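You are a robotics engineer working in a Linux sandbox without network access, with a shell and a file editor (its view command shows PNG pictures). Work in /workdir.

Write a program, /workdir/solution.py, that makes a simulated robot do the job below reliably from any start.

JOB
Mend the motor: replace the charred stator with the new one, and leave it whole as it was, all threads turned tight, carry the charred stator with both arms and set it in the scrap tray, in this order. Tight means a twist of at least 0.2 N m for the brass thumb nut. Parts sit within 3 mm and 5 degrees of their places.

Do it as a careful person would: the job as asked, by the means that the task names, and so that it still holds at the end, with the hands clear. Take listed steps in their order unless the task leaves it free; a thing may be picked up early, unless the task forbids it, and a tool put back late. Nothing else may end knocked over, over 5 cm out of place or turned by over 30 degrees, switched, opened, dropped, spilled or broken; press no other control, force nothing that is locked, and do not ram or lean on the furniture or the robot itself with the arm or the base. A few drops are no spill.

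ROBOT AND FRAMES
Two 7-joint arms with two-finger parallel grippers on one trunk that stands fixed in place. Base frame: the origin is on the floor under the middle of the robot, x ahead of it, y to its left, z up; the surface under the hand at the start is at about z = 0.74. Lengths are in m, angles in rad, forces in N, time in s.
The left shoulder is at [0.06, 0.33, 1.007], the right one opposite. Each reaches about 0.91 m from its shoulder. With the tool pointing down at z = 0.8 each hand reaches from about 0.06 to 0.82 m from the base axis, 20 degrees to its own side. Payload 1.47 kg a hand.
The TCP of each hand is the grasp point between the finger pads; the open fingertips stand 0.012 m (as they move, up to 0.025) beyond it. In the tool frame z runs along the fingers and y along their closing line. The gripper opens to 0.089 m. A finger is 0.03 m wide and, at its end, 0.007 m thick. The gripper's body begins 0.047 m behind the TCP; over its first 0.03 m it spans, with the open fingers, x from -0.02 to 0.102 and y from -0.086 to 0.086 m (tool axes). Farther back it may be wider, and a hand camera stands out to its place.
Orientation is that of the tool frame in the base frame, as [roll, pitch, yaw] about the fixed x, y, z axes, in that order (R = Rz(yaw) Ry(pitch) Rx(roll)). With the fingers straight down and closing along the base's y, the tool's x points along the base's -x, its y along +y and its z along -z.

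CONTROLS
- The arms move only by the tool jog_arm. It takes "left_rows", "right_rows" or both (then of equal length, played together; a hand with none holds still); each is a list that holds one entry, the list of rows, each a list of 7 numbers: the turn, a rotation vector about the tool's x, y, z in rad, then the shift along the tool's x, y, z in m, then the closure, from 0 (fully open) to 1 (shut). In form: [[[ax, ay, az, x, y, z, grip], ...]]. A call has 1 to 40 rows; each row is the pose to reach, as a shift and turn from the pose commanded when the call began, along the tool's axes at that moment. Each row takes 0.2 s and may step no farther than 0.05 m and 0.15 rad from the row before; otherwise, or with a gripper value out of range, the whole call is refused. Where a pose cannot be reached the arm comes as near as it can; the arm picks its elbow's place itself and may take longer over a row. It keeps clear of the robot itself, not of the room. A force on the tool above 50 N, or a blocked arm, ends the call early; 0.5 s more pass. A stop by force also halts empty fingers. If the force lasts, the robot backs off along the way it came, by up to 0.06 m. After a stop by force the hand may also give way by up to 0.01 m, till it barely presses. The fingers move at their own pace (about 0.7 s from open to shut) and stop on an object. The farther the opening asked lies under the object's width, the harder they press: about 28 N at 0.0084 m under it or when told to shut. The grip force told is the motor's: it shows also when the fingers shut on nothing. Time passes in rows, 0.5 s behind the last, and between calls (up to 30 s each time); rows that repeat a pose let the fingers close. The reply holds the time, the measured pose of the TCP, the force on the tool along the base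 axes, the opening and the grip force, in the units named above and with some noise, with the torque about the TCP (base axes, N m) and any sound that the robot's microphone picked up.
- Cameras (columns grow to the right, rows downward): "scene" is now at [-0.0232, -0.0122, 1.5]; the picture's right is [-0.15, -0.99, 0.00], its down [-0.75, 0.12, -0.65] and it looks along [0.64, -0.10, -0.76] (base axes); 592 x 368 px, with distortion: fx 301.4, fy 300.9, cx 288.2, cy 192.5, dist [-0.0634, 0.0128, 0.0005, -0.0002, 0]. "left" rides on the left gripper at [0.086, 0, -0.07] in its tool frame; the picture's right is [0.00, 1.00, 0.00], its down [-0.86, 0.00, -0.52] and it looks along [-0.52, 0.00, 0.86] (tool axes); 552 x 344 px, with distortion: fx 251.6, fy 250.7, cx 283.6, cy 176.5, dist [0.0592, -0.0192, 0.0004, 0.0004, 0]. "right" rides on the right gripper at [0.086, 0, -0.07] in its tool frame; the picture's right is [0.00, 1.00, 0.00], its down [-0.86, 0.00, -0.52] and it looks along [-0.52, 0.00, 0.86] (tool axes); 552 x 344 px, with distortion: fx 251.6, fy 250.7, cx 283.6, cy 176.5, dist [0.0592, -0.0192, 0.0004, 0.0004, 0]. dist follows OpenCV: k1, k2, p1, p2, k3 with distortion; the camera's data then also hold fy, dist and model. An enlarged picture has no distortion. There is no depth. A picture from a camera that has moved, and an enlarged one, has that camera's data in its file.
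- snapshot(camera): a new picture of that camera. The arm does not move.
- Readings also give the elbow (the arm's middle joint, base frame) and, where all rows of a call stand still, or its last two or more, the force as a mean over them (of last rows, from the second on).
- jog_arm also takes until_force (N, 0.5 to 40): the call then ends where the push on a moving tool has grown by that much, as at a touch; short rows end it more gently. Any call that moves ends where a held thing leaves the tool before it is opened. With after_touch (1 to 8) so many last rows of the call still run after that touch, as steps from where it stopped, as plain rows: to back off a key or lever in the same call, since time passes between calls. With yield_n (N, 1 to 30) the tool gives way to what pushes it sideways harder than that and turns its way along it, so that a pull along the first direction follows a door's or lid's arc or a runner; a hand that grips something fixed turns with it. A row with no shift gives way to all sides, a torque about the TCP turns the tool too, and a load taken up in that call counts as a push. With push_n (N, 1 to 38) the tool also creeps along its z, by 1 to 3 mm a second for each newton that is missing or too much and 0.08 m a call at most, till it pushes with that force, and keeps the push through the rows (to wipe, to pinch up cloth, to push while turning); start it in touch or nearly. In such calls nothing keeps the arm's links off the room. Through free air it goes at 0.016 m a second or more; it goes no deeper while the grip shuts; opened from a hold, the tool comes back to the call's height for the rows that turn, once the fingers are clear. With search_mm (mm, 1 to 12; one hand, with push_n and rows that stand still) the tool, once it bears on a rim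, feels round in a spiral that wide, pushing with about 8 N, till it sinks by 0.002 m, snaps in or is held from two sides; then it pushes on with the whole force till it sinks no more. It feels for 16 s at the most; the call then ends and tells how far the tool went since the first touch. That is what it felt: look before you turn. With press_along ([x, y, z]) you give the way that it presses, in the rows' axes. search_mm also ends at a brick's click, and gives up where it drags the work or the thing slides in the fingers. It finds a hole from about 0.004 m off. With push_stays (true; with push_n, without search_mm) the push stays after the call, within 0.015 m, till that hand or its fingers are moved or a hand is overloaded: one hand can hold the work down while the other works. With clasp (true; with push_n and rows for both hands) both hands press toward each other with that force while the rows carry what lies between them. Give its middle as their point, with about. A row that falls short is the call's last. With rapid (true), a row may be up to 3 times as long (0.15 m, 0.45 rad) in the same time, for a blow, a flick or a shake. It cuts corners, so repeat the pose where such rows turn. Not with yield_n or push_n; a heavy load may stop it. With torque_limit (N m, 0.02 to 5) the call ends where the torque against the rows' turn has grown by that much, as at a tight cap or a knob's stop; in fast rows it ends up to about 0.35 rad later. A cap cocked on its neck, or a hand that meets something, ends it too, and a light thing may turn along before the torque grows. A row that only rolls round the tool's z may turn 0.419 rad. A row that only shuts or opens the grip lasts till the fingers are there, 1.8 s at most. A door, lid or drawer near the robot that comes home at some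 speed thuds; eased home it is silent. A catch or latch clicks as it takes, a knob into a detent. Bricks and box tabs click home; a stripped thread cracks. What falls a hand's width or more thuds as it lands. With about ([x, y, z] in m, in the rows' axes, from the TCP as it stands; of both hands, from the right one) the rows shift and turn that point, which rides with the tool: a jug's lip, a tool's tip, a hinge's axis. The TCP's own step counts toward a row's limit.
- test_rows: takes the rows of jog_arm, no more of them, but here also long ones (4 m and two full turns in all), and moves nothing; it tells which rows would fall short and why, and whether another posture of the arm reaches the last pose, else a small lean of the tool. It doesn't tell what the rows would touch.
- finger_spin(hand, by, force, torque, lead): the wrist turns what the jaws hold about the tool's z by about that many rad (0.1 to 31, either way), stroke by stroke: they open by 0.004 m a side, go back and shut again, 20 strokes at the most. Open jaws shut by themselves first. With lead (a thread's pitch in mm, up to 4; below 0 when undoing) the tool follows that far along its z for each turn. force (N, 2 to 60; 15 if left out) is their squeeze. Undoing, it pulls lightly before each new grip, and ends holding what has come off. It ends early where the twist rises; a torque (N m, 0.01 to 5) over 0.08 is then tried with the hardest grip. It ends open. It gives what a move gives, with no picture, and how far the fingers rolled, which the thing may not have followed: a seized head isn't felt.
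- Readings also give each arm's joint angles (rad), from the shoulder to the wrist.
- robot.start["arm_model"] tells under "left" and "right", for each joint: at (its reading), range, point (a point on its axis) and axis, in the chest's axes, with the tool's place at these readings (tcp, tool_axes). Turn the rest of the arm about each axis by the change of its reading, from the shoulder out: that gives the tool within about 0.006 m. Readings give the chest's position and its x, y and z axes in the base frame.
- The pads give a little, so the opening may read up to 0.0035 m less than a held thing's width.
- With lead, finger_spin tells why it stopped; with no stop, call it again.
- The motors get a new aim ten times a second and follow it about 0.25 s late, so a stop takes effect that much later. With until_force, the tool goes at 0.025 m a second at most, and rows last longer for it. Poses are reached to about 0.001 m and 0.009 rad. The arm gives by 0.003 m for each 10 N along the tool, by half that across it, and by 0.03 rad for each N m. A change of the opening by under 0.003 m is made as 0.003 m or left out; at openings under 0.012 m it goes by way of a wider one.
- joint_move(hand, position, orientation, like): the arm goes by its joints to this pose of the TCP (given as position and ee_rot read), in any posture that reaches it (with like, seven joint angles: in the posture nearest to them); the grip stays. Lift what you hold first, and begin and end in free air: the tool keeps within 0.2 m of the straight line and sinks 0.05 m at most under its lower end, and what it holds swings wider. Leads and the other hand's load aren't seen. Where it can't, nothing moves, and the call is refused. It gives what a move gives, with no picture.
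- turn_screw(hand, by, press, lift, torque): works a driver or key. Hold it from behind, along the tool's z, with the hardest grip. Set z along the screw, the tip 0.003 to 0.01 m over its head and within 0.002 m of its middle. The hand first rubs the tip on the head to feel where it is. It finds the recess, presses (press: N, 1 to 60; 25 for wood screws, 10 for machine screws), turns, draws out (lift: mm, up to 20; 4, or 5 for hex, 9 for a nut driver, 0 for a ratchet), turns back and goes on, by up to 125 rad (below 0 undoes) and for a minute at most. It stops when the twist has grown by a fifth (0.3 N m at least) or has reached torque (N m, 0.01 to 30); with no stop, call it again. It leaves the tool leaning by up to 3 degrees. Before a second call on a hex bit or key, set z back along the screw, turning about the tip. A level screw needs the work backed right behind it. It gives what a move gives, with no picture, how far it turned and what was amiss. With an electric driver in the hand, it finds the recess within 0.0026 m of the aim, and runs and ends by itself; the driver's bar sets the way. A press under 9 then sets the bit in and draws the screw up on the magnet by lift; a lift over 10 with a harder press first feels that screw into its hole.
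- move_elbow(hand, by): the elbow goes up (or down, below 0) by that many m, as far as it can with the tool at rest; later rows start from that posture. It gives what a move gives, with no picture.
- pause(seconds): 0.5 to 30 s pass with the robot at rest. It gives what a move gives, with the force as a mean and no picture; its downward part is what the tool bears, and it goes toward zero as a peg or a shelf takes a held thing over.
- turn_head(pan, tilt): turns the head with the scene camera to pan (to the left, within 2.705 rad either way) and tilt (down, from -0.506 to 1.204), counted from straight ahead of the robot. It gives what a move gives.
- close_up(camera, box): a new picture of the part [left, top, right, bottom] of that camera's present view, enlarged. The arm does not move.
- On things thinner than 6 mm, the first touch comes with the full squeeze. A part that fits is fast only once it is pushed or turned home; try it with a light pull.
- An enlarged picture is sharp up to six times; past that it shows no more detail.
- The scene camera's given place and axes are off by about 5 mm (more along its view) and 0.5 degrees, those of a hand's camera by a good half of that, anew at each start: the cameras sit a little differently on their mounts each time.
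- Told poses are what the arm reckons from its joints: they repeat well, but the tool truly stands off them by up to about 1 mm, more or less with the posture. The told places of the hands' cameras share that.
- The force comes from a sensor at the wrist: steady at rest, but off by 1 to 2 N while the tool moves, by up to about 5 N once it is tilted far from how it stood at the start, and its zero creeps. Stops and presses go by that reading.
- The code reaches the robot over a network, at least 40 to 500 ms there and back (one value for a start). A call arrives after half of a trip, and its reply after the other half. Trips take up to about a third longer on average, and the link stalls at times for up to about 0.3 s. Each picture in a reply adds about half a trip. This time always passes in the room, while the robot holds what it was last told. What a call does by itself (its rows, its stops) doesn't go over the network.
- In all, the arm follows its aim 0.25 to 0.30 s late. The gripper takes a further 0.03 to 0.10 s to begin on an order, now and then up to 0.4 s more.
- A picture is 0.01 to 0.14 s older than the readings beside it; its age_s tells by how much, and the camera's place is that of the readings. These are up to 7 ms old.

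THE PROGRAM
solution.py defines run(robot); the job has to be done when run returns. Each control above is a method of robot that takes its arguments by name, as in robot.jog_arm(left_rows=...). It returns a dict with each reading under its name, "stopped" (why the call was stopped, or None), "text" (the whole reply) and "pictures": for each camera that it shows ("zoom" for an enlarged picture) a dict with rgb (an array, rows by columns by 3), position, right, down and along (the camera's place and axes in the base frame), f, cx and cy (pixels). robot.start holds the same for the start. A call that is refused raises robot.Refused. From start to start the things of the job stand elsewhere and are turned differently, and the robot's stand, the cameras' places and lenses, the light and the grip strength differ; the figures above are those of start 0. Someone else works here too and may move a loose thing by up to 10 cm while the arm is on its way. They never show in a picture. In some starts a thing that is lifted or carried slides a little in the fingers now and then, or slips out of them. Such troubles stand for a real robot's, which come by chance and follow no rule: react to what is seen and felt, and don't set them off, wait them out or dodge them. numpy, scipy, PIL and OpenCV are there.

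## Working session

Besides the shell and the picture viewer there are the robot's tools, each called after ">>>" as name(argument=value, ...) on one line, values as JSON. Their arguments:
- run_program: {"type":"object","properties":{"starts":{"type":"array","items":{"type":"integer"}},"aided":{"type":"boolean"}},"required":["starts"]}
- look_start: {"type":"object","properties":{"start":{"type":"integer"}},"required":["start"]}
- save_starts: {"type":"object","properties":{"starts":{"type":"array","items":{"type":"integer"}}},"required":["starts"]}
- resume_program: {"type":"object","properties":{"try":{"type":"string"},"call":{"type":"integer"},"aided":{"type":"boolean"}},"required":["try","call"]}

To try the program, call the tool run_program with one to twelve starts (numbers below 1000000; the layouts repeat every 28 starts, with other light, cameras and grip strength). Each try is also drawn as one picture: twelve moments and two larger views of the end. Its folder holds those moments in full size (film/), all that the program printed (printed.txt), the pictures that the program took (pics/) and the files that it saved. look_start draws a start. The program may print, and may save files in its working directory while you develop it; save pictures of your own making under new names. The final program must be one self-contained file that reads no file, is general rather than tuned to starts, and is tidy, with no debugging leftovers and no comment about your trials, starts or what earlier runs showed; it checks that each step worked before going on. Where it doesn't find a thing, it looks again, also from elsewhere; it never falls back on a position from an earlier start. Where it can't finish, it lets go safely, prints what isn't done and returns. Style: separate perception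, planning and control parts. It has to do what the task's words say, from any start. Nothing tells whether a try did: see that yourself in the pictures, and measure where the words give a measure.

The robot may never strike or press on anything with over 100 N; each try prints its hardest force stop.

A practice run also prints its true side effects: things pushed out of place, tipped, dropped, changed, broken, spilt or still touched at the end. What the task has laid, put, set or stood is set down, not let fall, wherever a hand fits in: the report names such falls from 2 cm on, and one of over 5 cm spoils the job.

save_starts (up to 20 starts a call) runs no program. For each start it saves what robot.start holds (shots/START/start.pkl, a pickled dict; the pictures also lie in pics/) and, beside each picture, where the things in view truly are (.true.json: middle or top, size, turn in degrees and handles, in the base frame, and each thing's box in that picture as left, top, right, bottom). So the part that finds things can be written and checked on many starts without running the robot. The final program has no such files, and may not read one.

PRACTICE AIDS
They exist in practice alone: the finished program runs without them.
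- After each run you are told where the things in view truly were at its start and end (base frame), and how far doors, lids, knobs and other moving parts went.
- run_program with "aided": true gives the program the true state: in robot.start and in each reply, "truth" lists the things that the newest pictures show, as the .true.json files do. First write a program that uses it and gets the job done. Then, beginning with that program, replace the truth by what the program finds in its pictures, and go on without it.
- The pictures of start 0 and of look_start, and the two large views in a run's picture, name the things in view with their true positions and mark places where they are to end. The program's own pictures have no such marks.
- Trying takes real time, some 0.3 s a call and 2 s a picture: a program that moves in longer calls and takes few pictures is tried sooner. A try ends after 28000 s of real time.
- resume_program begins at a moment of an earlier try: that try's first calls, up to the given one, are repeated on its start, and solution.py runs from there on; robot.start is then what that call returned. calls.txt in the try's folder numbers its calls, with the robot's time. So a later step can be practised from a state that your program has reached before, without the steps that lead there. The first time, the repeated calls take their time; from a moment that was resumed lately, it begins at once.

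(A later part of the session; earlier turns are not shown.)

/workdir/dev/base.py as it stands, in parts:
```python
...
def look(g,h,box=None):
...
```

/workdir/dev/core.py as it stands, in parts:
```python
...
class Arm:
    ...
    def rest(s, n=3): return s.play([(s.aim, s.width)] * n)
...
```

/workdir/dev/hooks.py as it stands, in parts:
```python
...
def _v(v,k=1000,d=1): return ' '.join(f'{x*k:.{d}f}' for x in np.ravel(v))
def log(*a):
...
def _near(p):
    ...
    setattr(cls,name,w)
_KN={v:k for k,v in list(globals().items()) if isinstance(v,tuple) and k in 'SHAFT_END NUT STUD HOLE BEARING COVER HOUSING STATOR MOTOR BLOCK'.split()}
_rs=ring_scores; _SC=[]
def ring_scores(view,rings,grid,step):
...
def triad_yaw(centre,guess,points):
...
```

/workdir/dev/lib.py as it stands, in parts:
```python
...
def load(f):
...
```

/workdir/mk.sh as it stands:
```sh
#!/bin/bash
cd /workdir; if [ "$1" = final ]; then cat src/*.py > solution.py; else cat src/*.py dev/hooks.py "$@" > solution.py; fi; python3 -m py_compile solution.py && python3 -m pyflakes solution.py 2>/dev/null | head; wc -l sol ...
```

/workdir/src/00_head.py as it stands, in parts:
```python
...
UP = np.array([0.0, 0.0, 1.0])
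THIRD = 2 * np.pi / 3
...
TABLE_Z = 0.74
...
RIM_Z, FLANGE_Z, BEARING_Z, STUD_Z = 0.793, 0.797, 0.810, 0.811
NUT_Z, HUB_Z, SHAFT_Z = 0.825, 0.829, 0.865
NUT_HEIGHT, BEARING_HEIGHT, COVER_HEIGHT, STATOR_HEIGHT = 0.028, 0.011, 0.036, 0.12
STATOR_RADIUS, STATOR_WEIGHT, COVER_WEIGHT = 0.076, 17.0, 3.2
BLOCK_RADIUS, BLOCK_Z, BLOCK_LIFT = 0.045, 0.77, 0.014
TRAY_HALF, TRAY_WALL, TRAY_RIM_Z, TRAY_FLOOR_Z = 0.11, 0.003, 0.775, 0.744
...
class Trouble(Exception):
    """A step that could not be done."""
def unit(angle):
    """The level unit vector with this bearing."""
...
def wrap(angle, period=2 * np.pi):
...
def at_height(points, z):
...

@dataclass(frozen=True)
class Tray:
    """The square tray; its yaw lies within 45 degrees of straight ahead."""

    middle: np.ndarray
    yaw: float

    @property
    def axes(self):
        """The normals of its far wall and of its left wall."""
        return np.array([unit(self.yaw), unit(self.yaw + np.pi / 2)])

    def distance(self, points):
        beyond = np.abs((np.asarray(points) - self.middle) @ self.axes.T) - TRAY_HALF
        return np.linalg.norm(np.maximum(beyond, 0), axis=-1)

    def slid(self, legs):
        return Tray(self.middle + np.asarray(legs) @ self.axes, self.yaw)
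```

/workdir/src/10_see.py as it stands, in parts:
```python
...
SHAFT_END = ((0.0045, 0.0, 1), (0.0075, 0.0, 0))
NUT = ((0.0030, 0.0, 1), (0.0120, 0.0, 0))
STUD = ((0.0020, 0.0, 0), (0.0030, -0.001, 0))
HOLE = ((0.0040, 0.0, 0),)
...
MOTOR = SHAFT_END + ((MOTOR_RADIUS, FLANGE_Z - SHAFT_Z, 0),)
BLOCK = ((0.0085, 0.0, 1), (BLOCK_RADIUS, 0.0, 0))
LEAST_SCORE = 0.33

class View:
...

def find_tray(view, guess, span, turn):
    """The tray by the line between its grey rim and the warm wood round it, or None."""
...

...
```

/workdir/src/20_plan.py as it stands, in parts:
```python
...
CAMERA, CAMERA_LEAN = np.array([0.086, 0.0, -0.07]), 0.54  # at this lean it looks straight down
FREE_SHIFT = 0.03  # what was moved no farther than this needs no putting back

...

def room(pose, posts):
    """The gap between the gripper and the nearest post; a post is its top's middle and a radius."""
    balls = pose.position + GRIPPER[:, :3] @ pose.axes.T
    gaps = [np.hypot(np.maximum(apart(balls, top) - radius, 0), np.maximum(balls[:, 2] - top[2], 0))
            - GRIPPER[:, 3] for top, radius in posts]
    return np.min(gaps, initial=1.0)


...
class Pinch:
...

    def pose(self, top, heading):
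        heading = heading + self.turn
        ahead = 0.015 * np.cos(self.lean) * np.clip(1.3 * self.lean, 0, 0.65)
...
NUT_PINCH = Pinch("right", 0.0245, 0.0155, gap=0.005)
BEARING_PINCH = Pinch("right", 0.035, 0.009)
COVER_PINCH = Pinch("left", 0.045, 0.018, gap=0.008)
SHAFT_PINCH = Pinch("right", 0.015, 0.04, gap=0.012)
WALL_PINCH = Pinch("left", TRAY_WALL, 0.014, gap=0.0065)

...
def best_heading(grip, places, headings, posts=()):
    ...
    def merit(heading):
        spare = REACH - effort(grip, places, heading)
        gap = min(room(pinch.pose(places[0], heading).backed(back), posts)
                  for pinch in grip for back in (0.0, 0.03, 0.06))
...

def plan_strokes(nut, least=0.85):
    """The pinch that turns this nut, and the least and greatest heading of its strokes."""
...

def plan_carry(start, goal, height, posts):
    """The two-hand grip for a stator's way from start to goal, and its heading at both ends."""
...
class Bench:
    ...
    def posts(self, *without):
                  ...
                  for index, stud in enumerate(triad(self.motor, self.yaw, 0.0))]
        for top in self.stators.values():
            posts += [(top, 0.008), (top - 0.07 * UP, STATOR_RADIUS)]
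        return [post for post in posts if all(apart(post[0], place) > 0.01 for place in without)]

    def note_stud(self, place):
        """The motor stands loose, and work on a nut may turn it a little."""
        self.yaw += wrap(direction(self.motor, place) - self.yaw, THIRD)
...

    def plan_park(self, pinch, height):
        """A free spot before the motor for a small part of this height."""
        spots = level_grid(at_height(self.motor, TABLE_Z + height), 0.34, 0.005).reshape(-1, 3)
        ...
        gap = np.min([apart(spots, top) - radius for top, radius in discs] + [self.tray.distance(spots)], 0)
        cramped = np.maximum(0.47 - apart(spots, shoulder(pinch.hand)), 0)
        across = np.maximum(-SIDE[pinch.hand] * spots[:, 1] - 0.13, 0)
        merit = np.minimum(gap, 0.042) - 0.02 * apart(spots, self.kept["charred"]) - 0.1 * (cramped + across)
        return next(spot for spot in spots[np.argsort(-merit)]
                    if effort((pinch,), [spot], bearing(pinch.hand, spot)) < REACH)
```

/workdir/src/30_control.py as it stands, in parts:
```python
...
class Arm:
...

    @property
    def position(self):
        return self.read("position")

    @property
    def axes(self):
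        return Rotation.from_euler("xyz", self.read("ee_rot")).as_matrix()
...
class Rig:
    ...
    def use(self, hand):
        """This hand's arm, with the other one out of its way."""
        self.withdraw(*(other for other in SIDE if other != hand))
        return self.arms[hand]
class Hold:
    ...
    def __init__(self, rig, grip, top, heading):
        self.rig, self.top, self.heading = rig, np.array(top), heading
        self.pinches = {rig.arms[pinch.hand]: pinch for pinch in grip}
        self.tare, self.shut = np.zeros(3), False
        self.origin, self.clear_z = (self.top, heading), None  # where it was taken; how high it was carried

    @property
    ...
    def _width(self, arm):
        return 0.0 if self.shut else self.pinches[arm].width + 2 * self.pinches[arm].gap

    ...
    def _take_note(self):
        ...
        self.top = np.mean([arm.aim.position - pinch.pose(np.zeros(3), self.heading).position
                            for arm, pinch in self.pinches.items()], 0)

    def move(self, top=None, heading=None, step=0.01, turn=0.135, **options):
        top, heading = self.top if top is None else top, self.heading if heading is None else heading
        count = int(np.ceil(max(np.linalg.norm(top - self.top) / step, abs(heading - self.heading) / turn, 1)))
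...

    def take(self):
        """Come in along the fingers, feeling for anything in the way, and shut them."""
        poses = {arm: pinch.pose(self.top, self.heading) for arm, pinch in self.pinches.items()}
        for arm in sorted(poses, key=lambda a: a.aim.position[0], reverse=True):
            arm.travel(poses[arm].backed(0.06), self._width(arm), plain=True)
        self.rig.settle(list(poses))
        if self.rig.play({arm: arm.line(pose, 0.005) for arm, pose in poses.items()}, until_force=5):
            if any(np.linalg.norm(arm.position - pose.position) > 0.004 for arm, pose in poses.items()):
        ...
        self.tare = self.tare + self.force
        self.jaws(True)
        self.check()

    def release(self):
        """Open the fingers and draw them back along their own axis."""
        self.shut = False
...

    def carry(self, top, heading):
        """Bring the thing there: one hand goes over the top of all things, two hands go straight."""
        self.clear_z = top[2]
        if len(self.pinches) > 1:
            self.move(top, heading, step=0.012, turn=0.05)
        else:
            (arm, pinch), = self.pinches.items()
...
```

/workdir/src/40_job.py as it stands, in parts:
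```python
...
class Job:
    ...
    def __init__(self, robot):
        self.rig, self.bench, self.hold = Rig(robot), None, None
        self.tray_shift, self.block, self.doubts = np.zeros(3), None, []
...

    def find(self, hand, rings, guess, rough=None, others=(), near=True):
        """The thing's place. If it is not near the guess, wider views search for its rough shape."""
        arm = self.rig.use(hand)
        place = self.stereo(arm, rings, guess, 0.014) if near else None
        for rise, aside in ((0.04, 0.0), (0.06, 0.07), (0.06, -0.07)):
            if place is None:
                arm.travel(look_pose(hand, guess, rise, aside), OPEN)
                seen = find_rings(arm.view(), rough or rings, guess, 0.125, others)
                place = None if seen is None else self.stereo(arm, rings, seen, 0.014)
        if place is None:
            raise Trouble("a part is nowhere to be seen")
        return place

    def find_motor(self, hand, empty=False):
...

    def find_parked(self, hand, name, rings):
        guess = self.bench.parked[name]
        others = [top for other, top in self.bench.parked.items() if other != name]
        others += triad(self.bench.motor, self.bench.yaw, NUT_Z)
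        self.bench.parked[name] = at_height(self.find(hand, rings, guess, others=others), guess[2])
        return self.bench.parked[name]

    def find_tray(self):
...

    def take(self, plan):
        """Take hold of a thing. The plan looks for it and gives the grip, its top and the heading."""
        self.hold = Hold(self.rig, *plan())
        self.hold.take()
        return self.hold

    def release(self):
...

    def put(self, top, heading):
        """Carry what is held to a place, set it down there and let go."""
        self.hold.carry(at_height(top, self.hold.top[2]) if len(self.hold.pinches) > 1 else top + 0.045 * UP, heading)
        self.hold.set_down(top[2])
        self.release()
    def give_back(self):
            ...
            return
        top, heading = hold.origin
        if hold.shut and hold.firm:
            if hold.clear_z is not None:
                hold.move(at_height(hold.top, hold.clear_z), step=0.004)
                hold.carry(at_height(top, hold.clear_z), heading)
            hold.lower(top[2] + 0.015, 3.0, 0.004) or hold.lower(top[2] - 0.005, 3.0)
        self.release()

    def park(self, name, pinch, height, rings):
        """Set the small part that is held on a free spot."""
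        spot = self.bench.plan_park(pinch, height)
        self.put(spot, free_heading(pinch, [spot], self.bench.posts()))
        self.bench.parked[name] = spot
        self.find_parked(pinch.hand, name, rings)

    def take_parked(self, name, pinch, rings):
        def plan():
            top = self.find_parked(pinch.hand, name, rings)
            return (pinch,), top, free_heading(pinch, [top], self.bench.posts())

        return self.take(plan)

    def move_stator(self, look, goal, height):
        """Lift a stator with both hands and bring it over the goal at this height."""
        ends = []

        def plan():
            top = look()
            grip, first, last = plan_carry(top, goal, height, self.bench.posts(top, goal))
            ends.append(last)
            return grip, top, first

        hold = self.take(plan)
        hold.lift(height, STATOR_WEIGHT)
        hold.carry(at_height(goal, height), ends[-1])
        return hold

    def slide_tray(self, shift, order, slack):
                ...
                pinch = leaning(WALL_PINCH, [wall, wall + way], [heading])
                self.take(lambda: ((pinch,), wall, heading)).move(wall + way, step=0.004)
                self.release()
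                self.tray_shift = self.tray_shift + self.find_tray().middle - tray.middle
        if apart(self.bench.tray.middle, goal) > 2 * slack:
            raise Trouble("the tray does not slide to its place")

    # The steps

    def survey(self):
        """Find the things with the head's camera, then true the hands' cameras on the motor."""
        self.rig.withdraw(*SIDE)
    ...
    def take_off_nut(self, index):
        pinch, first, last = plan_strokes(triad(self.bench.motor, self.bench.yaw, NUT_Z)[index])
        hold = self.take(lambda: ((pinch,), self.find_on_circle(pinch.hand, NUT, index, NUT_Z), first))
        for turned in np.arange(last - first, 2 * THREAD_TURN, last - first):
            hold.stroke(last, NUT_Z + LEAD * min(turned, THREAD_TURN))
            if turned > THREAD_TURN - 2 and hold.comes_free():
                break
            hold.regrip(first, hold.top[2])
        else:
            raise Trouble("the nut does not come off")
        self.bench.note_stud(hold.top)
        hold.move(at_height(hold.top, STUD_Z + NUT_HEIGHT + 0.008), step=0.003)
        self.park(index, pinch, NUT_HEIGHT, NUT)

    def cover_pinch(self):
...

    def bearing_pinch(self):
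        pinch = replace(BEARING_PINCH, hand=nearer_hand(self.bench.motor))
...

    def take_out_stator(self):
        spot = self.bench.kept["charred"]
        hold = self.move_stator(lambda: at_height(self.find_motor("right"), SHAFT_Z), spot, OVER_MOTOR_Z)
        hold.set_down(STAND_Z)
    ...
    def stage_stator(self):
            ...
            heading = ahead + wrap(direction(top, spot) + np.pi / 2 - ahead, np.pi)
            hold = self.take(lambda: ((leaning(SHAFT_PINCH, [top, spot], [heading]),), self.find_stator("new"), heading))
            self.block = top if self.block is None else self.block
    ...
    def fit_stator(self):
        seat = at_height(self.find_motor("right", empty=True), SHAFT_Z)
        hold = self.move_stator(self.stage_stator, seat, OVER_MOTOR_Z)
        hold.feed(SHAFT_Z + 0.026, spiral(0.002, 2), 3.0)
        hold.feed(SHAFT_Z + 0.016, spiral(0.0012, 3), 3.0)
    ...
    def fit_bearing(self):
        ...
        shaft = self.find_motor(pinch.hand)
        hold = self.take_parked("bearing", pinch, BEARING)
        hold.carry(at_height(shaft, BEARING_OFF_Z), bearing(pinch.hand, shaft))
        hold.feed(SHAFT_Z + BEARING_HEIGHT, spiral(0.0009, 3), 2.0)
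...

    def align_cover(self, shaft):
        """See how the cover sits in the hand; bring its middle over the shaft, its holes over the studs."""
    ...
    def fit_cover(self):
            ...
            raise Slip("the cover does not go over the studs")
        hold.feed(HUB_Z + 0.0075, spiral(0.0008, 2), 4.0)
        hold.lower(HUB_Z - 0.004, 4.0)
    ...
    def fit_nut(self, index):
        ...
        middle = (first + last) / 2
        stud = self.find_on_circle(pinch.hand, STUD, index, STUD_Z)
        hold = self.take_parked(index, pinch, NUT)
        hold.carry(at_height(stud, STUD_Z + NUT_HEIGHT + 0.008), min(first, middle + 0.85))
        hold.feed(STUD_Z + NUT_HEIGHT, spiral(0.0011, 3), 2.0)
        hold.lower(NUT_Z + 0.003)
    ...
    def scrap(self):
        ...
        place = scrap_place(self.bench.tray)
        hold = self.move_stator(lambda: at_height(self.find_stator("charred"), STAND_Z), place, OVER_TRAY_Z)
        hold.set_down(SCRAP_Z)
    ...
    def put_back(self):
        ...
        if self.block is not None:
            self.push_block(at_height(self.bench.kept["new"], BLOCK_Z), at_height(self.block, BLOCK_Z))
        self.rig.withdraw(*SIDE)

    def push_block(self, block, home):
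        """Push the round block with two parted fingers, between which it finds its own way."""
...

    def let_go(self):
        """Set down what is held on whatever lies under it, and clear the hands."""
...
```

```bash
cd /workdir && grep -h "tilt [1-9][0-9]" runs/022_start0/log.txt | tail -2 | cut -c1-150; python3 - <<'EOF'
def edit(p,pairs):
    s=open(p).read()
    for a,b in pairs:
        assert s.count(a)==1,(p,s.count(a),a)
        s=s.replace(a,b)
    open(p,'w').write(s)

edit('src/00_head.py',[
('''STATOR_RADIUS, STATOR_WEIGHT''','''HEAD_RADIUS, HEAD_HEIGHT, STEM_RADIUS = 0.012, 0.012, 0.0065  # of a thumb nut
STATOR_RADIUS, STATOR_WEIGHT'''),
('''@dataclass(frozen=True)
class Tray:''','''@dataclass(frozen=True)
class Nut:
    """A loose nut: its middle, and the way from its stem to its head."""

    middle: np.ndarray
    axis: np.ndarray

    @property
    def upright(self):
        return self.axis[2] > 0.5

    @property
    def lying(self):
        return abs(self.axis[2]) < 0.5


@dataclass(frozen=True)
class Tray:''')])

edit('src/10_see.py',[
('''NUT = ((0.0030, 0.0, 1), (0.0120, 0.0, 0))
''','''NUT = ((0.0030, 0.0, 1), (HEAD_RADIUS, 0.0, 0))
UPTURNED_NUT = ((0.0033, 0.0, 1), (STEM_RADIUS, 0.0, 0), (HEAD_RADIUS, HEAD_HEIGHT - NUT_HEIGHT, 0))
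'''),
('''BLOCK = ((0.0085, 0.0, 1), (BLOCK_RADIUS, 0.0, 0))
LEAST_SCORE = 0.33''','''BLOCK = ((0.0100, 0.0, 1), (0.0432, 0.0, 0))
LEAST_SCORE = 0.45'''),
('''def find_tray(view''','''def find_lying_nut(view, guess, span, others=()):
    """A nut that lies on its side, by the T of its brass outline, or None."""
    step = max(view.pixel_size(guess), 0.0004)
    grid = level_grid(at_height(guess, TABLE_Z + HEAD_RADIUS), span + 0.025, step)
    around = level_grid(np.zeros(3), 0.025, step)
    tones, shown = view.tones(grid), view.shows(grid)
    hue = tones[..., 2] - tones[..., 1]
    brass = np.clip((hue - np.median(hue[shown]) - 0.03) / 0.12, 0, 1) * shown
    allowed = np.all([apart(grid, guess) < span] + [apart(grid, other) > 0.02 for other in others], 0)

    def match(inside):
        beside = cv2.dilate(inside.astype(np.uint8), np.ones((2 * int(0.004 / step) + 1,) * 2)) > inside
        score = (mean_under(brass, inside) - mean_under(brass, beside)) * allowed
        return score.max(), grid[peak(score)]

    found = []
    for yaw in np.arange(0, 2 * np.pi, 0.06):
        along, across = around @ unit(yaw), np.abs(around @ unit(yaw + np.pi / 2))
        radius = np.where(along > NUT_HEIGHT / 2 - HEAD_HEIGHT, HEAD_RADIUS, STEM_RADIUS)
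        found.append((*match((np.abs(along) < NUT_HEIGHT / 2) & (across < radius)), yaw))
    score, middle, yaw = max(found, key=lambda f: f[0])
    as_disc, _ = match(np.linalg.norm(around, axis=-1) < HEAD_RADIUS)
    return Nut(middle, unit(yaw)) if score > max(as_disc, 0.35) else None


def find_tray(view''')])

edit('src/20_plan.py',[
('''def room(pose, posts):
    """The gap between the gripper and the nearest post; a post is its top's middle and a radius."""
    balls = pose.position + GRIPPER[:, :3] @ pose.axes.T
    gaps = [np.hypot(np.maximum(apart(balls, top) - radius, 0), np.maximum(balls[:, 2] - top[2], 0))
            - GRIPPER[:, 3] for top, radius in posts]
    return np.min(gaps, initial=1.0)
''','''def room(pose, opening, posts):
    """The gap between the gripper and the nearest post; a post is its top's middle and a radius.
    The fingers' corners may come 0.01 nearer than the rest."""
    corners = [[x, side * (opening / 2 + 0.007), 0.022, -0.01] for x in (-0.015, 0, 0.015) for side in (-1, 1)]
    balls = np.vstack([GRIPPER, corners])
    middles = pose.position + balls[:, :3] @ pose.axes.T
    gaps = [np.maximum(np.hypot(np.maximum(apart(middles, top) - radius, 0), np.maximum(middles[:, 2] - top[2], 0)),
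                       0) - balls[:, 3] for top, radius in posts]
    return np.min(gaps, initial=1.0)
'''.replace('''np.maximum(np.hypot(np.maximum(apart(middles, top) - radius, 0), np.maximum(middles[:, 2] - top[2], 0)),
                       0) - balls[:, 3] for''','''np.hypot(np.maximum(apart(middles, top) - radius, 0), np.maximum(middles[:, 2] - top[2], 0))
            - balls[:, 3] for''')),
('''    def pose(self, top, heading):
        heading = heading + self.turn''','''    @property
    def opening(self):
        return self.width + 2 * self.gap

    def pose(self, top, heading):
        heading = heading + self.turn'''),
('''room(pinch.pose(places[0], heading).backed(back), posts)''','''room(pinch.pose(places[0], heading).backed(back), pinch.opening, posts)'''),
('''BEARING_PINCH =''','''STEM_PINCH = Pinch("right", 2 * STEM_RADIUS, 0.009, gap=0.009)
BEARING_PINCH ='''),
('''def plan_carry(''','''def plan_lying(nut, pinch, back, headings, posts):
    """How the nearer hand takes a lying nut from above, this far from its middle toward its stem.
    The headings count from the way in which the stem points."""
    pinch = replace(pinch, hand=nearer_hand(nut.middle))
    top = at_height(nut.middle - back * nut.axis, TABLE_Z + 0.003 + pinch.depth)
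    ahead = bearing(pinch.hand, top)
    headings = ahead + wrap(direction(nut.axis, np.zeros(3)) + np.array(headings) - ahead)
    return (pinch,), top, best_heading((pinch,), [top], headings, posts)[0]


def plan_handover(pinch, lying):
    """The giver's and the taker's grip, top and heading for a nut that is held by its stem. The nut
    is held level before the chest, and the taker comes at its head along its axis."""
    face, toward = np.array([0.45, 0.0, 1.0]), -SIDE[pinch.hand] * np.pi / 2
    taker = replace(NUT_PINCH, hand=other_hand(pinch.hand), lean=np.pi / 2, depth=0.015, gap=0.008)
    taking = (taker,), face - HEAD_HEIGHT * unit(toward), -toward
    if lying:
        top = face - (NUT_HEIGHT / 2 + STEM_BACK) * unit(toward) + (0.003 + pinch.depth - HEAD_RADIUS) * UP
        return ((pinch,), top, -toward), taking
    giver = replace(pinch, lean=np.pi / 2, depth=0.015)
    return ((giver,), face - (NUT_HEIGHT - pinch.depth) * unit(toward), toward), taking


def plan_carry('''),
('''def plan_strokes(''','''def other_hand(hand):
    return next(other for other in SIDE if other != hand)


def plan_strokes('''),
('''FREE_SHIFT = 0.03''','''STEM_BACK = 0.016  # from a lying nut's middle to that of fingers which hold only its stem
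FREE_SHIFT = 0.03'''),
('''        for top in self.stators.values():
            posts += [(top, 0.008), (top - 0.07 * UP, STATOR_RADIUS)]
''','''        for top in self.stators.values():
            posts += [(top, 0.008), (top - 0.07 * UP, STATOR_RADIUS)]
        posts += [(top, 0.015) for top in self.parked.values()]
        posts += [(at_height(self.tray.middle + (TRAY_HALF - 0.01) * side + along * np.cross(UP, side), TRAY_RIM_Z), 0.011)
                  for side in (*self.tray.axes, *-self.tray.axes) for along in np.linspace(-0.1, 0.1, 15)]
'''),
('''    def plan_park(self, pinch, height):
        """A free spot before the motor for a small part of this height."""''','''    def plan_park(self, pinches, height):
        """A free spot before the motor, in reach of these pinches, for a small part of this height."""'''),
('''        cramped = np.maximum(0.47 - apart(spots, shoulder(pinch.hand)), 0)
        across = np.maximum(-SIDE[pinch.hand] * spots[:, 1] - 0.13, 0)
        merit = np.minimum(gap, 0.042) - 0.02 * apart(spots, self.kept["charred"]) - 0.1 * (cramped + across)
        return next(spot for spot in spots[np.argsort(-merit)]
                    if effort((pinch,), [spot], bearing(pinch.hand, spot)) < REACH)
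''','''        merit = np.minimum(gap, 0.042) - 0.02 * apart(spots, self.kept["charred"])
        for pinch in pinches:
            cramped = np.maximum(0.47 - apart(spots, shoulder(pinch.hand)), 0)
            merit -= 0.1 * (cramped + np.maximum(-SIDE[pinch.hand] * spots[:, 1] - 0.13, 0))
        return next(spot for spot in spots[np.argsort(-merit)]
                    if all(effort((pinch,), [spot], bearing(pinch.hand, spot)) < REACH for pinch in pinches))
''')])

edit('src/30_control.py',[
('''        self.withdraw(*(other for other in SIDE if other != hand))''','''        self.withdraw(other_hand(hand))'''),
('''        self.pinches = {rig.arms[pinch.hand]: pinch for pinch in grip}
        self.tare, self.shut = np.zeros(3), False
        self.origin, self.clear_z = (self.top, heading), None  # where it was taken; how high it was carried
''','''        self.pinches = {rig.arms[pinch.hand]: pinch for pinch in grip}
        self.origin, self.peak_z = (grip, self.top, heading), self.top[2]
        self.tare, self.shut, self.taken = np.zeros(3), False, False
'''),
('''self.pinches[arm].width + 2 * self.pinches[arm].gap''','''self.pinches[arm].opening'''),
('''                            for arm, pinch in self.pinches.items()], 0)

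    def move''','''                            for arm, pinch in self.pinches.items()], 0)
        self.peak_z = max(self.peak_z, self.top[2])

    def move'''),
('''        self.jaws(True)
        self.check()

    def release''','''        self.jaws(True)
        self.check()
        self.taken = True

    def release'''),
('''    def carry(self, top, heading):
        """Bring the thing there: one hand goes over the top of all things, two hands go straight."""
        self.clear_z = top[2]
        if len(self.pinches) > 1:
            self.move(top, heading, step=0.012, turn=0.05)
''','''    def carry(self, top, heading, grip=()):
        """Bring the thing there: one hand goes over the top of all things, two hands go up to that
        height and straight across. With another grip the hand takes on that grip's lean."""
        self.pinches.update({self.rig.arms[pinch.hand]: pinch for pinch in grip})
        if len(self.pinches) > 1:
            if top[2] > self.top[2] + 0.001:
                self.move(at_height(self.top, top[2]), step=0.004)
            self.move(top, heading, step=0.012, turn=0.05)
''')])

edit('src/40_job.py',[
('''    def find(self, hand, rings, guess, rough=None, others=(), near=True):
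        """The thing's place. If it is not near the guess, wider views search for its rough shape."""
        arm = self.rig.use(hand)
        place = self.stereo(arm, rings, guess, 0.014) if near else None
        for rise, aside in ((0.04, 0.0), (0.06, 0.07), (0.06, -0.07)):
            if place is None:
                arm.travel(look_pose(hand, guess, rise, aside), OPEN)
                seen = find_rings(arm.view(), rough or rings, guess, 0.125, others)
                place = None if seen is None else self.stereo(arm, rings, seen, 0.014)
        if place is None:
            raise Trouble("a part is nowhere to be seen")
        return place
''','''    def wide_views(self, arm, guess):
        """Views of all round the guess, each from another side, for as long as they are asked for."""
        for rise, aside in ((0.04, 0.0), (0.06, 0.07), (0.06, -0.07), (0.1, 0.0)):
            arm.travel(look_pose(arm.hand, guess, rise, aside), OPEN)
            yield arm.view()

    def find(self, hand, rings, guess, rough=None, near=True):
        """The thing's place. If it is not near the guess, wider views search for its rough shape."""
        arm = self.rig.use(hand)
        place = self.stereo(arm, rings, guess, 0.014) if near else None
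        if place is not None:
            return place
        for view in self.wide_views(arm, guess):
            seen = find_rings(view, rough or rings, guess, SEARCH)
            place = None if seen is None else self.stereo(arm, rings, seen, 0.014)
            if place is not None:
                return place
        raise Trouble("a part is nowhere to be seen")
'''),
('''    def find_parked(self, hand, name, rings):
        guess = self.bench.parked[name]
        others = [top for other, top in self.bench.parked.items() if other != name]
        others += triad(self.bench.motor, self.bench.yaw, NUT_Z)
        self.bench.parked[name] = at_height(self.find(hand, rings, guess, others=others), guess[2])
        return self.bench.parked[name]
''','''    def find_bearing(self, hand):
        guess = self.bench.parked["bearing"]
        self.bench.parked["bearing"] = at_height(self.find(hand, BEARING, guess), guess[2])
        return self.bench.parked["bearing"]

    def find_nut(self, hand, index):
        """A nut on the table. One that was moved may stand on its head or lie on its side."""
        arm, parked = self.rig.use(hand), self.bench.parked
        guess = parked[index]
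        others = [top for name, top in parked.items() if name != index]
        others += triad(self.bench.motor, self.bench.yaw, NUT_Z)

        def standing(rings, seen, axis):
            top = None if seen is None else self.stereo(arm, rings, seen, 0.014)
            if top is not None and abs(top[2] - guess[2]) < 0.007:
                return Nut(at_height(top, TABLE_Z + NUT_HEIGHT / 2), axis)

        def lying(seen):
            if seen is not None:
                arm.travel(look_pose(hand, seen.middle))
                return find_lying_nut(arm.view(seen.middle, 0.04), seen.middle, 0.012)

        def looks():
            yield standing(NUT, guess, UP)
            for view in self.wide_views(arm, guess):
                yield lying(find_lying_nut(view, guess, SEARCH, others))
                for rings, axis in ((UPTURNED_NUT, -UP), (NUT, UP)):
                    yield standing(rings, find_rings(view, rings, guess, SEARCH, others), axis)

        nut = next(filter(None, looks()), None)
        if nut is None:
            raise Trouble("a nut is nowhere to be seen")
        parked[index] = at_height(nut.middle, guess[2])
        return nut
'''),
('''    def take(self, plan):
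        """Take hold of a thing. The plan looks for it and gives the grip, its top and the heading."""
        self.hold = Hold(self.rig, *plan())
        self.hold.take()
        return self.hold
''','''    def take(self, grip, top, heading, name=None):
        """Take hold of a thing. A small part is named, so that it can be sought if it falls."""
        if len(grip) == 1:
            self.rig.use(grip[0].hand)
        self.hold, self.held = Hold(self.rig, grip, top, heading), name
        self.hold.take()
        return self.hold

    def take_parked(self, name, pinch):
        top = self.bench.parked[name]
        return self.take((pinch,), top, free_heading(pinch, [top], self.bench.posts(top)), name)
'''),
('''    def put(self, top, heading):
        """Carry what is held to a place, set it down there and let go."""
        self.hold.carry(at_height(top, self.hold.top[2]) if len(self.hold.pinches) > 1 else top + 0.045 * UP, heading)
''','''    def put(self, pinch, top, heading):
        """Carry what one hand holds to a place, set it down there and let go."""
        self.hold.carry(top + 0.045 * UP, heading, (pinch,))
'''),
('''        top, heading = hold.origin
        if hold.shut and hold.firm:
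            if hold.clear_z is not None:
                hold.move(at_height(hold.top, hold.clear_z), step=0.004)
                hold.carry(at_height(top, hold.clear_z), heading)
            hold.lower(top[2] + 0.015, 3.0, 0.004) or hold.lower(top[2] - 0.005, 3.0)
        self.release()
''','''        grip, top, heading = hold.origin
        if hold.taken and hold.firm:
            if apart(hold.top, top) > 0.005:
                hold.carry(at_height(top, hold.peak_z), heading, grip)
            if not hold.lower(min(hold.top[2], top[2] + 0.015), 3.0, 0.004):
                hold.lower(top[2] - 0.005, 3.0)
        elif hold.taken and self.held is not None:
            height = BEARING_HEIGHT if self.held == "bearing" else NUT_HEIGHT
            self.bench.parked[self.held] = at_height(hold.top, TABLE_Z + height)
        self.release()
'''),
('''    def park(self, name, pinch, height, rings):
        """Set the small part that is held on a free spot."""
        spot = self.bench.plan_park(pinch, height)
        self.put(spot, free_heading(pinch, [spot], self.bench.posts()))
        self.bench.parked[name] = spot
        self.find_parked(pinch.hand, name, rings)

    def take_parked(self, name, pinch, rings):
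        def plan():
            top = self.find_parked(pinch.hand, name, rings)
            return (pinch,), top, free_heading(pinch, [top], self.bench.posts())

        return self.take(plan)

    def move_stator(self, look, goal, height):
        """Lift a stator with both hands and bring it over the goal at this height."""
        ends = []

        def plan():
            top = look()
            grip, first, last = plan_carry(top, goal, height, self.bench.posts(top, goal))
            ends.append(last)
            return grip, top, first

        hold = self.take(plan)
        hold.lift(height, STATOR_WEIGHT)
        hold.carry(at_height(goal, height), ends[-1])
        return hold
''','''    def park(self, pinch, height, *later):
        """Set the small part that is held on a free spot, which the later pinches reach too."""
        self.bench.parked.pop(self.held, None)
        spot = self.bench.plan_park((pinch, *later), height)
        self.put(pinch, spot, free_heading(pinch, [spot], self.bench.posts()))
        self.bench.parked[self.held] = spot

    def stand_nut(self, index, user):
        """Find a parked nut, and see to it that it stands on its stem where the user can take it."""
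        bench, hand = self.bench, user.hand
        for _ in range(4):
            nut = self.find_nut(hand, index)
            top = bench.parked[index]
            if nut.upright and effort((user,), [top], bearing(user.hand, top)) < REACH + 0.01:
                return
            pinch = replace(NUT_PINCH, hand=nearer_hand(top))
            if nut.upright:
                self.take_parked(index, pinch)
            else:
                pinch = self.right_nut(index, nut)
            self.park(pinch, NUT_HEIGHT, user)
        raise Trouble("the nut does not stay on its stem")

    def right_nut(self, index, nut):
        """Pick a toppled nut up by its stem and hand it over; gives the pinch that then holds its head."""
        bench = self.bench
        if nut.lying:
            hold = self.take(*plan_lying(nut, NUT_PINCH, -0.002, (0, np.pi), bench.posts(nut.middle)), index)
            (pinch,), top, heading = hold.origin
            del bench.parked[index]
            spot = bench.plan_park((pinch,), top[2] - TABLE_Z)
            self.put(pinch, spot, heading + wrap(direction(nut.axis, np.zeros(3)) * 0))
            bench.parked[index] = at_height(spot, TABLE_Z + NUT_HEIGHT)
        return None

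    def move_stator(self, top, goal, height):
        """Lift a stator with both hands and bring it over the goal at this height."""
        grip, first, last = plan_carry(top, goal, height, self.bench.posts(top, goal))
        hold = self.take(grip, top, first)
        hold.lift(height, STATOR_WEIGHT)
        hold.carry(at_height(goal, height), last)
        return hold
''')])
EOF
```

```text
(no output)
```

```bash
cd /workdir && cat > dev/ed.py <<'EOF'
def edit(p,pairs):
    s=open(p).read()
    for a,b in pairs:
        if isinstance(a,tuple):
            assert s.count(a[0])==1,(p,s.count(a[0]),a[0]); i=s.index(a[0]); j=s.index(a[1],i); s=s[:i]+b+s[j:]
        else:
            assert s.count(a)==1,(p,s.count(a),a); s=s.replace(a,b)
    open(p,'w').write(s)
EOF
python3 - <<'EOF'
exec(open('dev/ed.py').read())
edit('src/20_plan.py',[
(('def plan_lying(','def plan_handover'),'''def plan_lying(nut, pinch, back, turns, posts):
    """How a hand takes a lying nut from above, this far from its middle toward its stem, and the
    merit of that. The hand's heading is the stem's, with one of these turns added."""
    top = at_height(nut.middle - back * nut.axis, TABLE_Z + 0.003 + pinch.depth)
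    plans = []
    for hand in SIDE:
        grip, ahead = (replace(pinch, hand=hand),), bearing(hand, top)
        headings = ahead + wrap(direction(nut.axis, 0.0) + np.array(turns) - ahead)
        plans.append((grip, top, *best_heading(grip, [top], headings, posts)))
    *plan, merit = max(plans, key=lambda p: p[-1])
    return plan, merit


'''),
('FREE_SHIFT = 0.03','SEARCH = 0.14  # how far from its last place a thing is sought\nFREE_SHIFT = 0.03'),
])
edit('src/40_job.py',[
('self.rig, self.bench, self.hold = Rig(robot), None, None','self.rig, self.bench, self.hold, self.held = Rig(robot), None, None, None'),
(('    def stand_nut(','    def move_stator'),'''    def stand_nut(self, index, user):
        """Find a parked nut, and see to it that it stands on its stem in reach of this pinch."""
        bench, laid = self.bench, False
        for _ in range(5):
            nut = self.find_nut(user.hand, index)
            top = bench.parked[index]
            if nut.upright and effort((user,), [top], bearing(user.hand, top)) < REACH + 0.01:
                return
            if nut.lying:
                plan, merit = plan_lying(nut, STEM_PINCH, STEM_BACK, (0.0,), bench.posts(top))
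                if merit < 0 and not laid:
                    self.lay_nut_free(index, nut)
                    laid = True
                    continue
                self.take(*plan, index)
            else:
                self.take_parked(index, replace(NUT_PINCH if nut.upright else STEM_PINCH, hand=nearer_hand(top)))
            if not nut.upright:
                self.hand_over(nut.lying)
            self.park(replace(NUT_PINCH, hand=self.hold.hand), NUT_HEIGHT, user)
        raise Trouble("the nut does not stay on its stem")

    def lay_nut_free(self, index, nut):
        """Take a lying nut by its head, and lay it where there is room for fingers round its stem."""
        bench = self.bench
        (grip, top, heading), _ = plan_lying(nut, NUT_PINCH, -0.003, (0.0, np.pi), bench.posts(nut.middle))
        self.take(grip, top, heading, index)
        del bench.parked[index]
        spot = bench.plan_park(grip, top[2] - TABLE_Z)
        headings = bearing(self.hold.hand, spot) + np.array([-2.0, -1.5, -1.0, 1.0, 1.5, 2.0])
        self.put(*grip, spot, best_heading(grip, [spot], headings, bench.posts())[0])
        bench.parked[index] = at_height(spot, TABLE_Z + NUT_HEIGHT)

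    def hand_over(self, lying):
        """Pass the nut that one hand holds by its stem to the other, which takes it by its head."""
        giver = self.hold
        (grip, top, heading), taking = plan_handover(*giver.pinches.values(), lying)
        giver.carry(top, heading, grip)
        taker = Hold(self.rig, *taking)
        try:
            taker.take()
        except Trouble:
            taker.release()
            self.rig.withdraw(taker.hand)
            raise
        self.release()
        self.hold = taker
        self.rig.withdraw(giver.hand)

'''),
('self.take(lambda: ((pinch,), wall, heading)).move','self.take((pinch,), wall, heading).move'),
('''        pinch, first, last = plan_strokes(triad(self.bench.motor, self.bench.yaw, NUT_Z)[index])
        hold = self.take(lambda: ((pinch,), self.find_on_circle(pinch.hand, NUT, index, NUT_Z), first))
''','''        pinch, first, last = plan_strokes(triad(self.bench.motor, self.bench.yaw, NUT_Z)[index])
        if index not in self.bench.parked:
            self.unscrew(index, pinch, first, last)
            self.park(pinch, NUT_HEIGHT)
        self.stand_nut(index, pinch)

    def unscrew(self, index, pinch, first, last):
        hold = self.take((pinch,), self.find_on_circle(pinch.hand, NUT, index, NUT_Z), first)
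'''),
('''        self.bench.note_stud(hold.top)
        hold.move(at_height(hold.top, STUD_Z + NUT_HEIGHT + 0.008), step=0.003)
        self.park(index, pinch, NUT_HEIGHT, NUT)
''','''        self.bench.note_stud(hold.top)
        self.held = index
        hold.move(at_height(hold.top, STUD_Z + NUT_HEIGHT + 0.008), step=0.003)
'''),
(('''        self.find_tray()

        def plan():
            hub = at_height(self.find_motor("left")''','    def bearing_pinch'),'''        self.find_tray()
        pinch, hub = self.cover_pinch(), at_height(self.find_motor("left"), HUB_Z)
        self.take((pinch,), hub, bearing("left", hub)).lift(COVER_OFF_Z, COVER_WEIGHT)
        rest = at_height(self.bench.tray.middle, TRAY_FLOOR_Z + COVER_HEIGHT)
        self.put(pinch, rest, bearing("left", rest))
        self.bench.cover = at_height(self.find("left", COVER, rest), rest[2])

'''),
(('''
        def plan():
            top = at_height(self.find_motor(pinch.hand), BEARING_Z)''','    def take_out_stator'),'''        if "bearing" not in self.bench.parked:
            top = at_height(self.find_motor(pinch.hand), BEARING_Z)
            self.take((pinch,), top, bearing(pinch.hand, top)).lift(BEARING_OFF_Z)
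            self.held = "bearing"
            self.park(pinch, BEARING_HEIGHT)
        self.find_bearing(pinch.hand)

'''),
('self.move_stator(lambda: at_height(self.find_motor("right"), SHAFT_Z), spot','self.move_stator(at_height(self.find_motor("right"), SHAFT_Z), spot'),
('''self.take(lambda: ((leaning(SHAFT_PINCH, [top, spot], [heading]),), self.find_stator("new"), heading))''','''self.take((leaning(SHAFT_PINCH, [top, spot], [heading]),), top, heading)'''),
('''        seat = at_height(self.find_motor("right", empty=True), SHAFT_Z)
        hold = self.move_stator(self.stage_stator, seat, OVER_MOTOR_Z)
''','''        seat = at_height(self.find_motor("right", empty=True), SHAFT_Z)
        hold = self.move_stator(self.stage_stator(), seat, OVER_MOTOR_Z)
'''),
('''        hold = self.take_parked("bearing", pinch, BEARING)
''','''        self.find_bearing(pinch.hand)
        hold = self.take_parked("bearing", pinch)
'''),
(('    def align_cover','        hold.feed(HUB_Z + 0.0075'),'''    def turn_of_cover(self, view, hub):
        """By how much the held cover has to turn to bring its holes over the studs."""
        flange, yaw = hub + (FLANGE_Z - HUB_Z) * UP, self.bench.yaw
        yaw += wrap(find_triad(view, HOLE, flange) - yaw, THIRD)
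        yaw = triad_yaw(flange, yaw, [find_rings(view, HOLE, hole, 0.003) for hole in triad(flange, yaw, flange[2])])
        if yaw is None or abs(yaw - self.bench.yaw) > 0.3:
            raise Slip("the cover's holes are not where they should be")
        return self.bench.yaw - yaw

    def fit_cover(self):
        arm, bench = self.rig.use("left"), self.bench
        shaft = self.find_motor("left")
        arm.travel(look_pose("left", shaft))
        studs = [find_rings(arm.view(stud, 0.012), STUD, stud, 0.005) for stud in triad(shaft, bench.yaw, STUD_Z)]
        yaw = triad_yaw(shaft, bench.yaw, studs)
        bench.yaw = bench.yaw if yaw is None else yaw

        hub = bench.cover = at_height(self.find("left", COVER, bench.cover), bench.cover[2])
        turn = bench.yaw - find_triad(arm.view(), HOLE, hub + (FLANGE_Z - HUB_Z) * UP)
        ahead, there = bearing("left", shaft), bearing("left", hub)
        hold = self.take((self.cover_pinch(),), hub, there + wrap(ahead - turn - there, THIRD))
        hold.lift(TRAY_RIM_Z + COVER_HEIGHT + 0.01, COVER_WEIGHT)
        hold.carry(at_height(shaft, COVER_OFF_Z), ahead)

        view = arm.view()
        hub = find_rings(view, COVER, hold.top + hold.error, 0.008)
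        if hub is None:
            raise Slip("the cover does not sit in the hand as it should")
        slack = hub - hold.top - hold.error
        hold.move(at_height(shaft - slack, COVER_OFF_Z), hold.heading + self.turn_of_cover(view, hub))
        hold.feed(SHAFT_Z + HUB_Z - BEARING_Z, spiral(0.0013, 2))
        middle, gate = hold.top, HUB_Z + STUD_Z - RIM_Z
        for shift in spiral(0.0008, 1) + spiral(0.0012, 1)[1:]:
            hold.move(at_height(middle + shift, hold.top[2]))
            if not (hold.creep(gate + 0.002) or hold.lower(gate - 0.005)):
                break
            hold.move(at_height(hold.top, max(hold.top[2], gate) + 0.008), step=0.003)
            hold.move(heading=hold.heading + self.turn_of_cover(arm.view(), hold.top + hold.error + slack))
        else:
            raise Slip("the cover does not go over the studs")
'''),
('''        stud = self.find_on_circle(pinch.hand, STUD, index, STUD_Z)
        hold = self.take_parked(index, pinch, NUT)
''','''        stud = self.find_on_circle(pinch.hand, STUD, index, STUD_Z)
        self.stand_nut(index, pinch)
        hold = self.take_parked(index, pinch)
'''),
('''self.move_stator(lambda: at_height(self.find_stator("charred"), STAND_Z), place''','''self.move_stator(self.find_stator("charred"), place'''),
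(('    def push_block','    def let_go'),'''    def slide_block(self, block, home):
        """The block is too wide to grip: two parted fingertips rest on it and draw it along."""
        for _ in range(4):
            if apart(block, home) < FREE_SHIFT:
                return
            block = at_height(self.find("right", BLOCK, block), BLOCK_Z)
            headings = bearing("right", block) + np.linspace(-2.4, 2.4, 33)
            heading, _ = best_heading((BLOCK_PINCH,), [block, home], headings, self.bench.posts())
            self.hold = Hold(self.rig, (BLOCK_PINCH,), block, heading)
            self.hold.drag(home)
            self.release()
            block = self.find("right", BLOCK, home)
        raise Trouble("the block does not slide back")

'''),
('self.push_block(','self.slide_block('),
])
edit('src/20_plan.py',[('WALL_PINCH =','BLOCK_PINCH = Pinch("right", 0.045, 0.0, gap=0.0)\nWALL_PINCH =')])
edit('src/30_control.py',[
('''    @property
    def force(self):
        return sum(''','''    @property
    def hand(self):
        return next(iter(self.pinches)).hand

    @property
    def force(self):
        return sum('''),
('''    def take(self):
        """Come in along the fingers, feeling for anything in the way, and shut them."""
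        poses = {arm: pinch.pose(self.top, self.heading) for arm, pinch in self.pinches.items()}
        for arm in sorted(poses, key=lambda a: a.aim.position[0], reverse=True):
            arm.travel(poses[arm].backed(0.06), self._width(arm), plain=True)
        self.rig.settle(list(poses))
''','''    def _approach(self):
        """Bring the open fingers to a little way before the thing; gives the poses at the thing."""
        poses = {arm: pinch.pose(self.top, self.heading) for arm, pinch in self.pinches.items()}
        for arm in sorted(poses, key=lambda a: a.aim.position[0], reverse=True):
            arm.travel(poses[arm].backed(0.06), self._width(arm), plain=True)
        self.rig.settle(list(poses))
        return poses

    def drag(self, goal):
        """Rest the fingertips on the thing's top and draw it to the goal."""
        z = self.top[2]
        self._approach()
        self._take_note()
        if not self.lower(z + 0.008, 3.0, 0.004) and self.lower(z - 0.008, 5.0):
            self.move(at_height(goal, self.top[2]), step=0.004)

    def take(self):
        """Come in along the fingers, feeling for anything in the way, and shut them."""
        poses = self._approach()
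''')])
EOF
cat > dev/g3.py <<'EOF'
# topple a parked nut (dev only), then let stand_nut right it; also drag the block
def ONLY(job,S):
    def topple():
        b=job.bench; pinch=plan_strokes(triad(b.motor,b.yaw,NUT_Z)[1])[0]; rng=np.random.default_rng(int(b.motor[0]*1e6))
        for k in range(3):
            top=b.parked[1]; arm=job.rig.use(pinch.hand)
            if k==1:   # set it on its head by way of a hand-over in reverse
                h=job.take_parked(1,pinch); t=-SIDE[pinch.hand]*np.pi/2; face=np.array([.45,0,1.])
                h.carry(face,t,(replace(pinch,lean=np.pi/2,depth=.015),))
                o=Hold(job.rig,(replace(STEM_PINCH,hand=other_hand(pinch.hand),lean=np.pi/2,depth=.015),),face+.004*unit(t),-t); o.take(); job.release(); job.hold=o; job.rig.withdraw(pinch.hand)
                job.park(replace(STEM_PINCH,hand=o.hand),NUT_HEIGHT,pinch)
                b.parked[1]=b.parked[1]+.05*unit(rng.uniform(0,6.28))
            else:
                a=rng.uniform(-1.9,1.9); h=bearing(pinch.hand,top)+wrap(a-bearing(pinch.hand,top),np.pi)
                s=Pose(at_height(top-.035*unit(a),.763+.025),h); arm.travel(s,0.0); job.rig.play({arm:arm.line(s.shifted(.022*unit(a)),.004)})
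            log('TOPPLED',k); job.attempt(lambda:job.stand_nut(1,pinch)); log('RIGHTED',_v(b.parked[1]),_near(b.parked[1]))
    return [S[0],S[1],S[3],('topple',topple)]
_fl=find_lying_nut
def find_lying_nut(*a):
    o=_fl(*a); log('lying',None if o is None else f'{_v(o.middle)} {np.degrees(direction(0*UP,o.axis)):.0f} {_near(o.middle)}'); return o
EOF
sed -i "s/'SHAFT_END NUT STUD/'SHAFT_END UPTURNED_NUT NUT STUD/" dev/hooks.py; ./mk.sh dev/g3.py; python3 - <<'EOF'
exec(open('/workdir/dev/lib.py').read().replace("'src/","'/workdir/src/"))
t=time.time(); v=View(load('/workdir/runs/022_start0/pics/705_right')); print(find_lying_nut(v,np.array([.44,.22,.768]),.14),time.time()-t)
v=View(load('/workdir/runs/027_start10/pics/561_right')); print(find_lying_nut(v,np.array([.59,-.065,.768]),.14)); print(find_rings(v,UPTURNED_NUT,np.array([.59,-.065,.768]),.14))
for f in ('563','565'):
    v=View(load(f'/workdir/runs/027_start10/pics/{f}_zoom')); g=level_grid(np.array([.653,-.046,.768]),.014,.0004); print([round(ring_scores(v,R,g,.0004).max(),2) for R in (NUT,UPTURNED_NUT,*[(r,) for r in UPTURNED_NUT],((.0052,0,-1),))])
EOF
```

```text
1848 solution.py
Nut(middle=array([0.4542, 0.2649, 0.752 ]), axis=array([-0.5911, -0.8066,  0.    ])) 1.1426587104797363
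Nut(middle=array([ 0.6506, -0.0452,  0.752 ]), axis=array([ 0.7628, -0.6467,  0.    ]))
[ 0.651  -0.0453  0.768 ]
[np.float64(0.44), np.float64(0.83), np.float64(0.82), np.float64(0.85), np.float64(0.84), np.float64(0.74)]
[np.float64(0.5), np.float64(0.83), np.float64(0.87), np.float64(0.84), np.float64(0.84), np.float64(0.69)]
```

```bash
cd /workdir && python3 - <<'EOF'
exec(open('dev/ed.py').read())
edit('src/40_job.py',[('''                yield lying(find_lying_nut(view, guess, SEARCH, others))
                for rings, axis in ((UPTURNED_NUT, -UP), (NUT, UP)):
                    yield standing(rings, find_rings(view, rings, guess, SEARCH, others), axis)
''','''                for rings, axis in ((UPTURNED_NUT, -UP), (NUT, UP)):
                    yield standing(rings, find_rings(view, rings, guess, SEARCH, others), axis)
                yield lying(find_lying_nut(view, guess, SEARCH, others))
''')])
EOF
./mk.sh dev/g3.py
```

```text
1848 solution.py
```

>>> run_program(starts=[0,10], aided=true)

```text
start 0: the program ran to its end; ended at 38 s after 22 calls; force stops 0; side effects: none; picture: runs/028_start0/film.png
truly, at the start (base frame, m): new stator middle [0.578, -0.356, 0.814], turned -82.0 degrees; maroon top cover middle [0.605, -0.08, 0.811], turned -90.0 degrees; brass thumb nut middle [0.693, -0.08, 0.811], turned -90.0 degrees; brass thumb nut middle [0.561, -0.004, 0.811], turned -90.0 degrees; brass thumb nut middle [0.561, -0.156, 0.811], turned -90.0 degrees; charred stator middle [0.605, -0.08, 0.805], turned -90.0 degrees; scrap top [0.59, 0.205, 0.744], turned -94.0 degrees; scrap tray middle [0.59, 0.205, 0.757], turned -94.0 degrees; maroon motor housing middle [0.605, -0.08, 0.775], turned -90.0 degrees;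 round stator block middle [0.578, -0.356, 0.755], turned -82.0 degrees
truly, at the end (base frame, m): new stator middle [0.578, -0.356, 0.814], turned -82.0 degrees; top ball bearing middle [0.605, -0.08, 0.804], turned -90.0 degrees; maroon top cover middle [0.605, -0.08, 0.811], turned -90.0 degrees; brass thumb nut middle [0.693, -0.08, 0.811], turned -90.0 degrees; brass thumb nut middle [0.561, -0.004, 0.811], turned -90.0 degrees; brass thumb nut middle [0.561, -0.156, 0.811], turned -90.0 degrees; charred stator middle [0.605, -0.08, 0.805], turned -90.0 degrees; scrap top [0.59, 0.205, 0.744], turned -94.0 degrees; maroon motor housing middle [0.605, -0.08, 0.775], turned -90.0 degrees; motor leaflet middle [0.829, -0.18, 0.873], turned -90.0 degrees; round stator block middle [0.578, -0.356, 0.755], turned -82.0 degrees; scrap tray middle [0.59, 0.205, 0.757], turned -94.0 degrees
EXC TypeError('Job.find() takes from 4 to 6 positional arguments but 7 were given')

start 10: the program ran to its end; ended at 31 s after 22 calls; force stops 0; side effects: none; picture: runs/028_start10/film.png
truly, at the start (base frame, m): new stator middle [0.707, -0.435, 0.814], turned -106.0 degrees; maroon top cover middle [0.705, -0.18, 0.811], turned -90.0 degrees; brass thumb nut middle [0.793, -0.18, 0.811], turned -90.0 degrees; brass thumb nut middle [0.661, -0.104, 0.811], turned -90.0 degrees; brass thumb nut middle [0.661, -0.256, 0.811], turned -90.0 degrees; charred stator middle [0.705, -0.18, 0.805], turned -90.0 degrees; scrap top [0.792, 0.249, 0.744], turned -63.0 degrees; maroon motor housing middle [0.705, -0.18, 0.775], turned -90.0 degrees
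truly, at the end (base frame, m): new stator middle [0.707, -0.435, 0.814], turned -106.0 degrees; top ball bearing middle [0.705, -0.18, 0.804], turned -90.0 degrees; maroon top cover middle [0.705, -0.18, 0.811], turned -90.0 degrees; brass thumb nut middle [0.793, -0.18, 0.811], turned -90.0 degrees; brass thumb nut middle [0.661, -0.104, 0.811], turned -90.0 degrees; brass thumb nut middle [0.661, -0.256, 0.811], turned -90.0 degrees; charred stator middle [0.705, -0.18, 0.805], turned -90.0 degrees; scrap top [0.792, 0.249, 0.744], turned -63.0 degrees; maroon motor housing middle [0.705, -0.18, 0.775], turned -90.0 degrees; motor leaflet middle [0.921, -0.324, 0.873], turned -90.0 degrees; round stator block middle [0.707, -0.435, 0.755], turned -106.0 degrees; drying oven timer dial middle [0.572, 0.609, 1.066], turned to 0.0 degrees (shut 0.0, open 270.0)
truly, parts that move: drying oven timer dial turns from 0 (shut) to 270 (open) degrees: 0 at the start, 0 to 0 on the way, 0 at the end
EXC TypeError('Job.find() takes from 4 to 6 positional arguments but 7 were given')
```

```bash
cd /workdir && python3 - <<'EOF'
exec(open('dev/ed.py').read())
edit('src/40_job.py',[('rough=None, near=True):','rough=None, others=(), near=True):'),('seen = find_rings(view, rough or rings, guess, SEARCH)','seen = find_rings(view, rough or rings, guess, SEARCH, others)')])
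EOF
./mk.sh dev/g3.py; python3 -m pyflakes --version; python3 -m pylint --version 2>&1 | head -1; python3 -m mypy --version 2>&1 | head -1
```

```text
1848 solution.py
python3.13: No module named pylint
python3.13: No module named mypy
python3.13: No module named pyflakes
```

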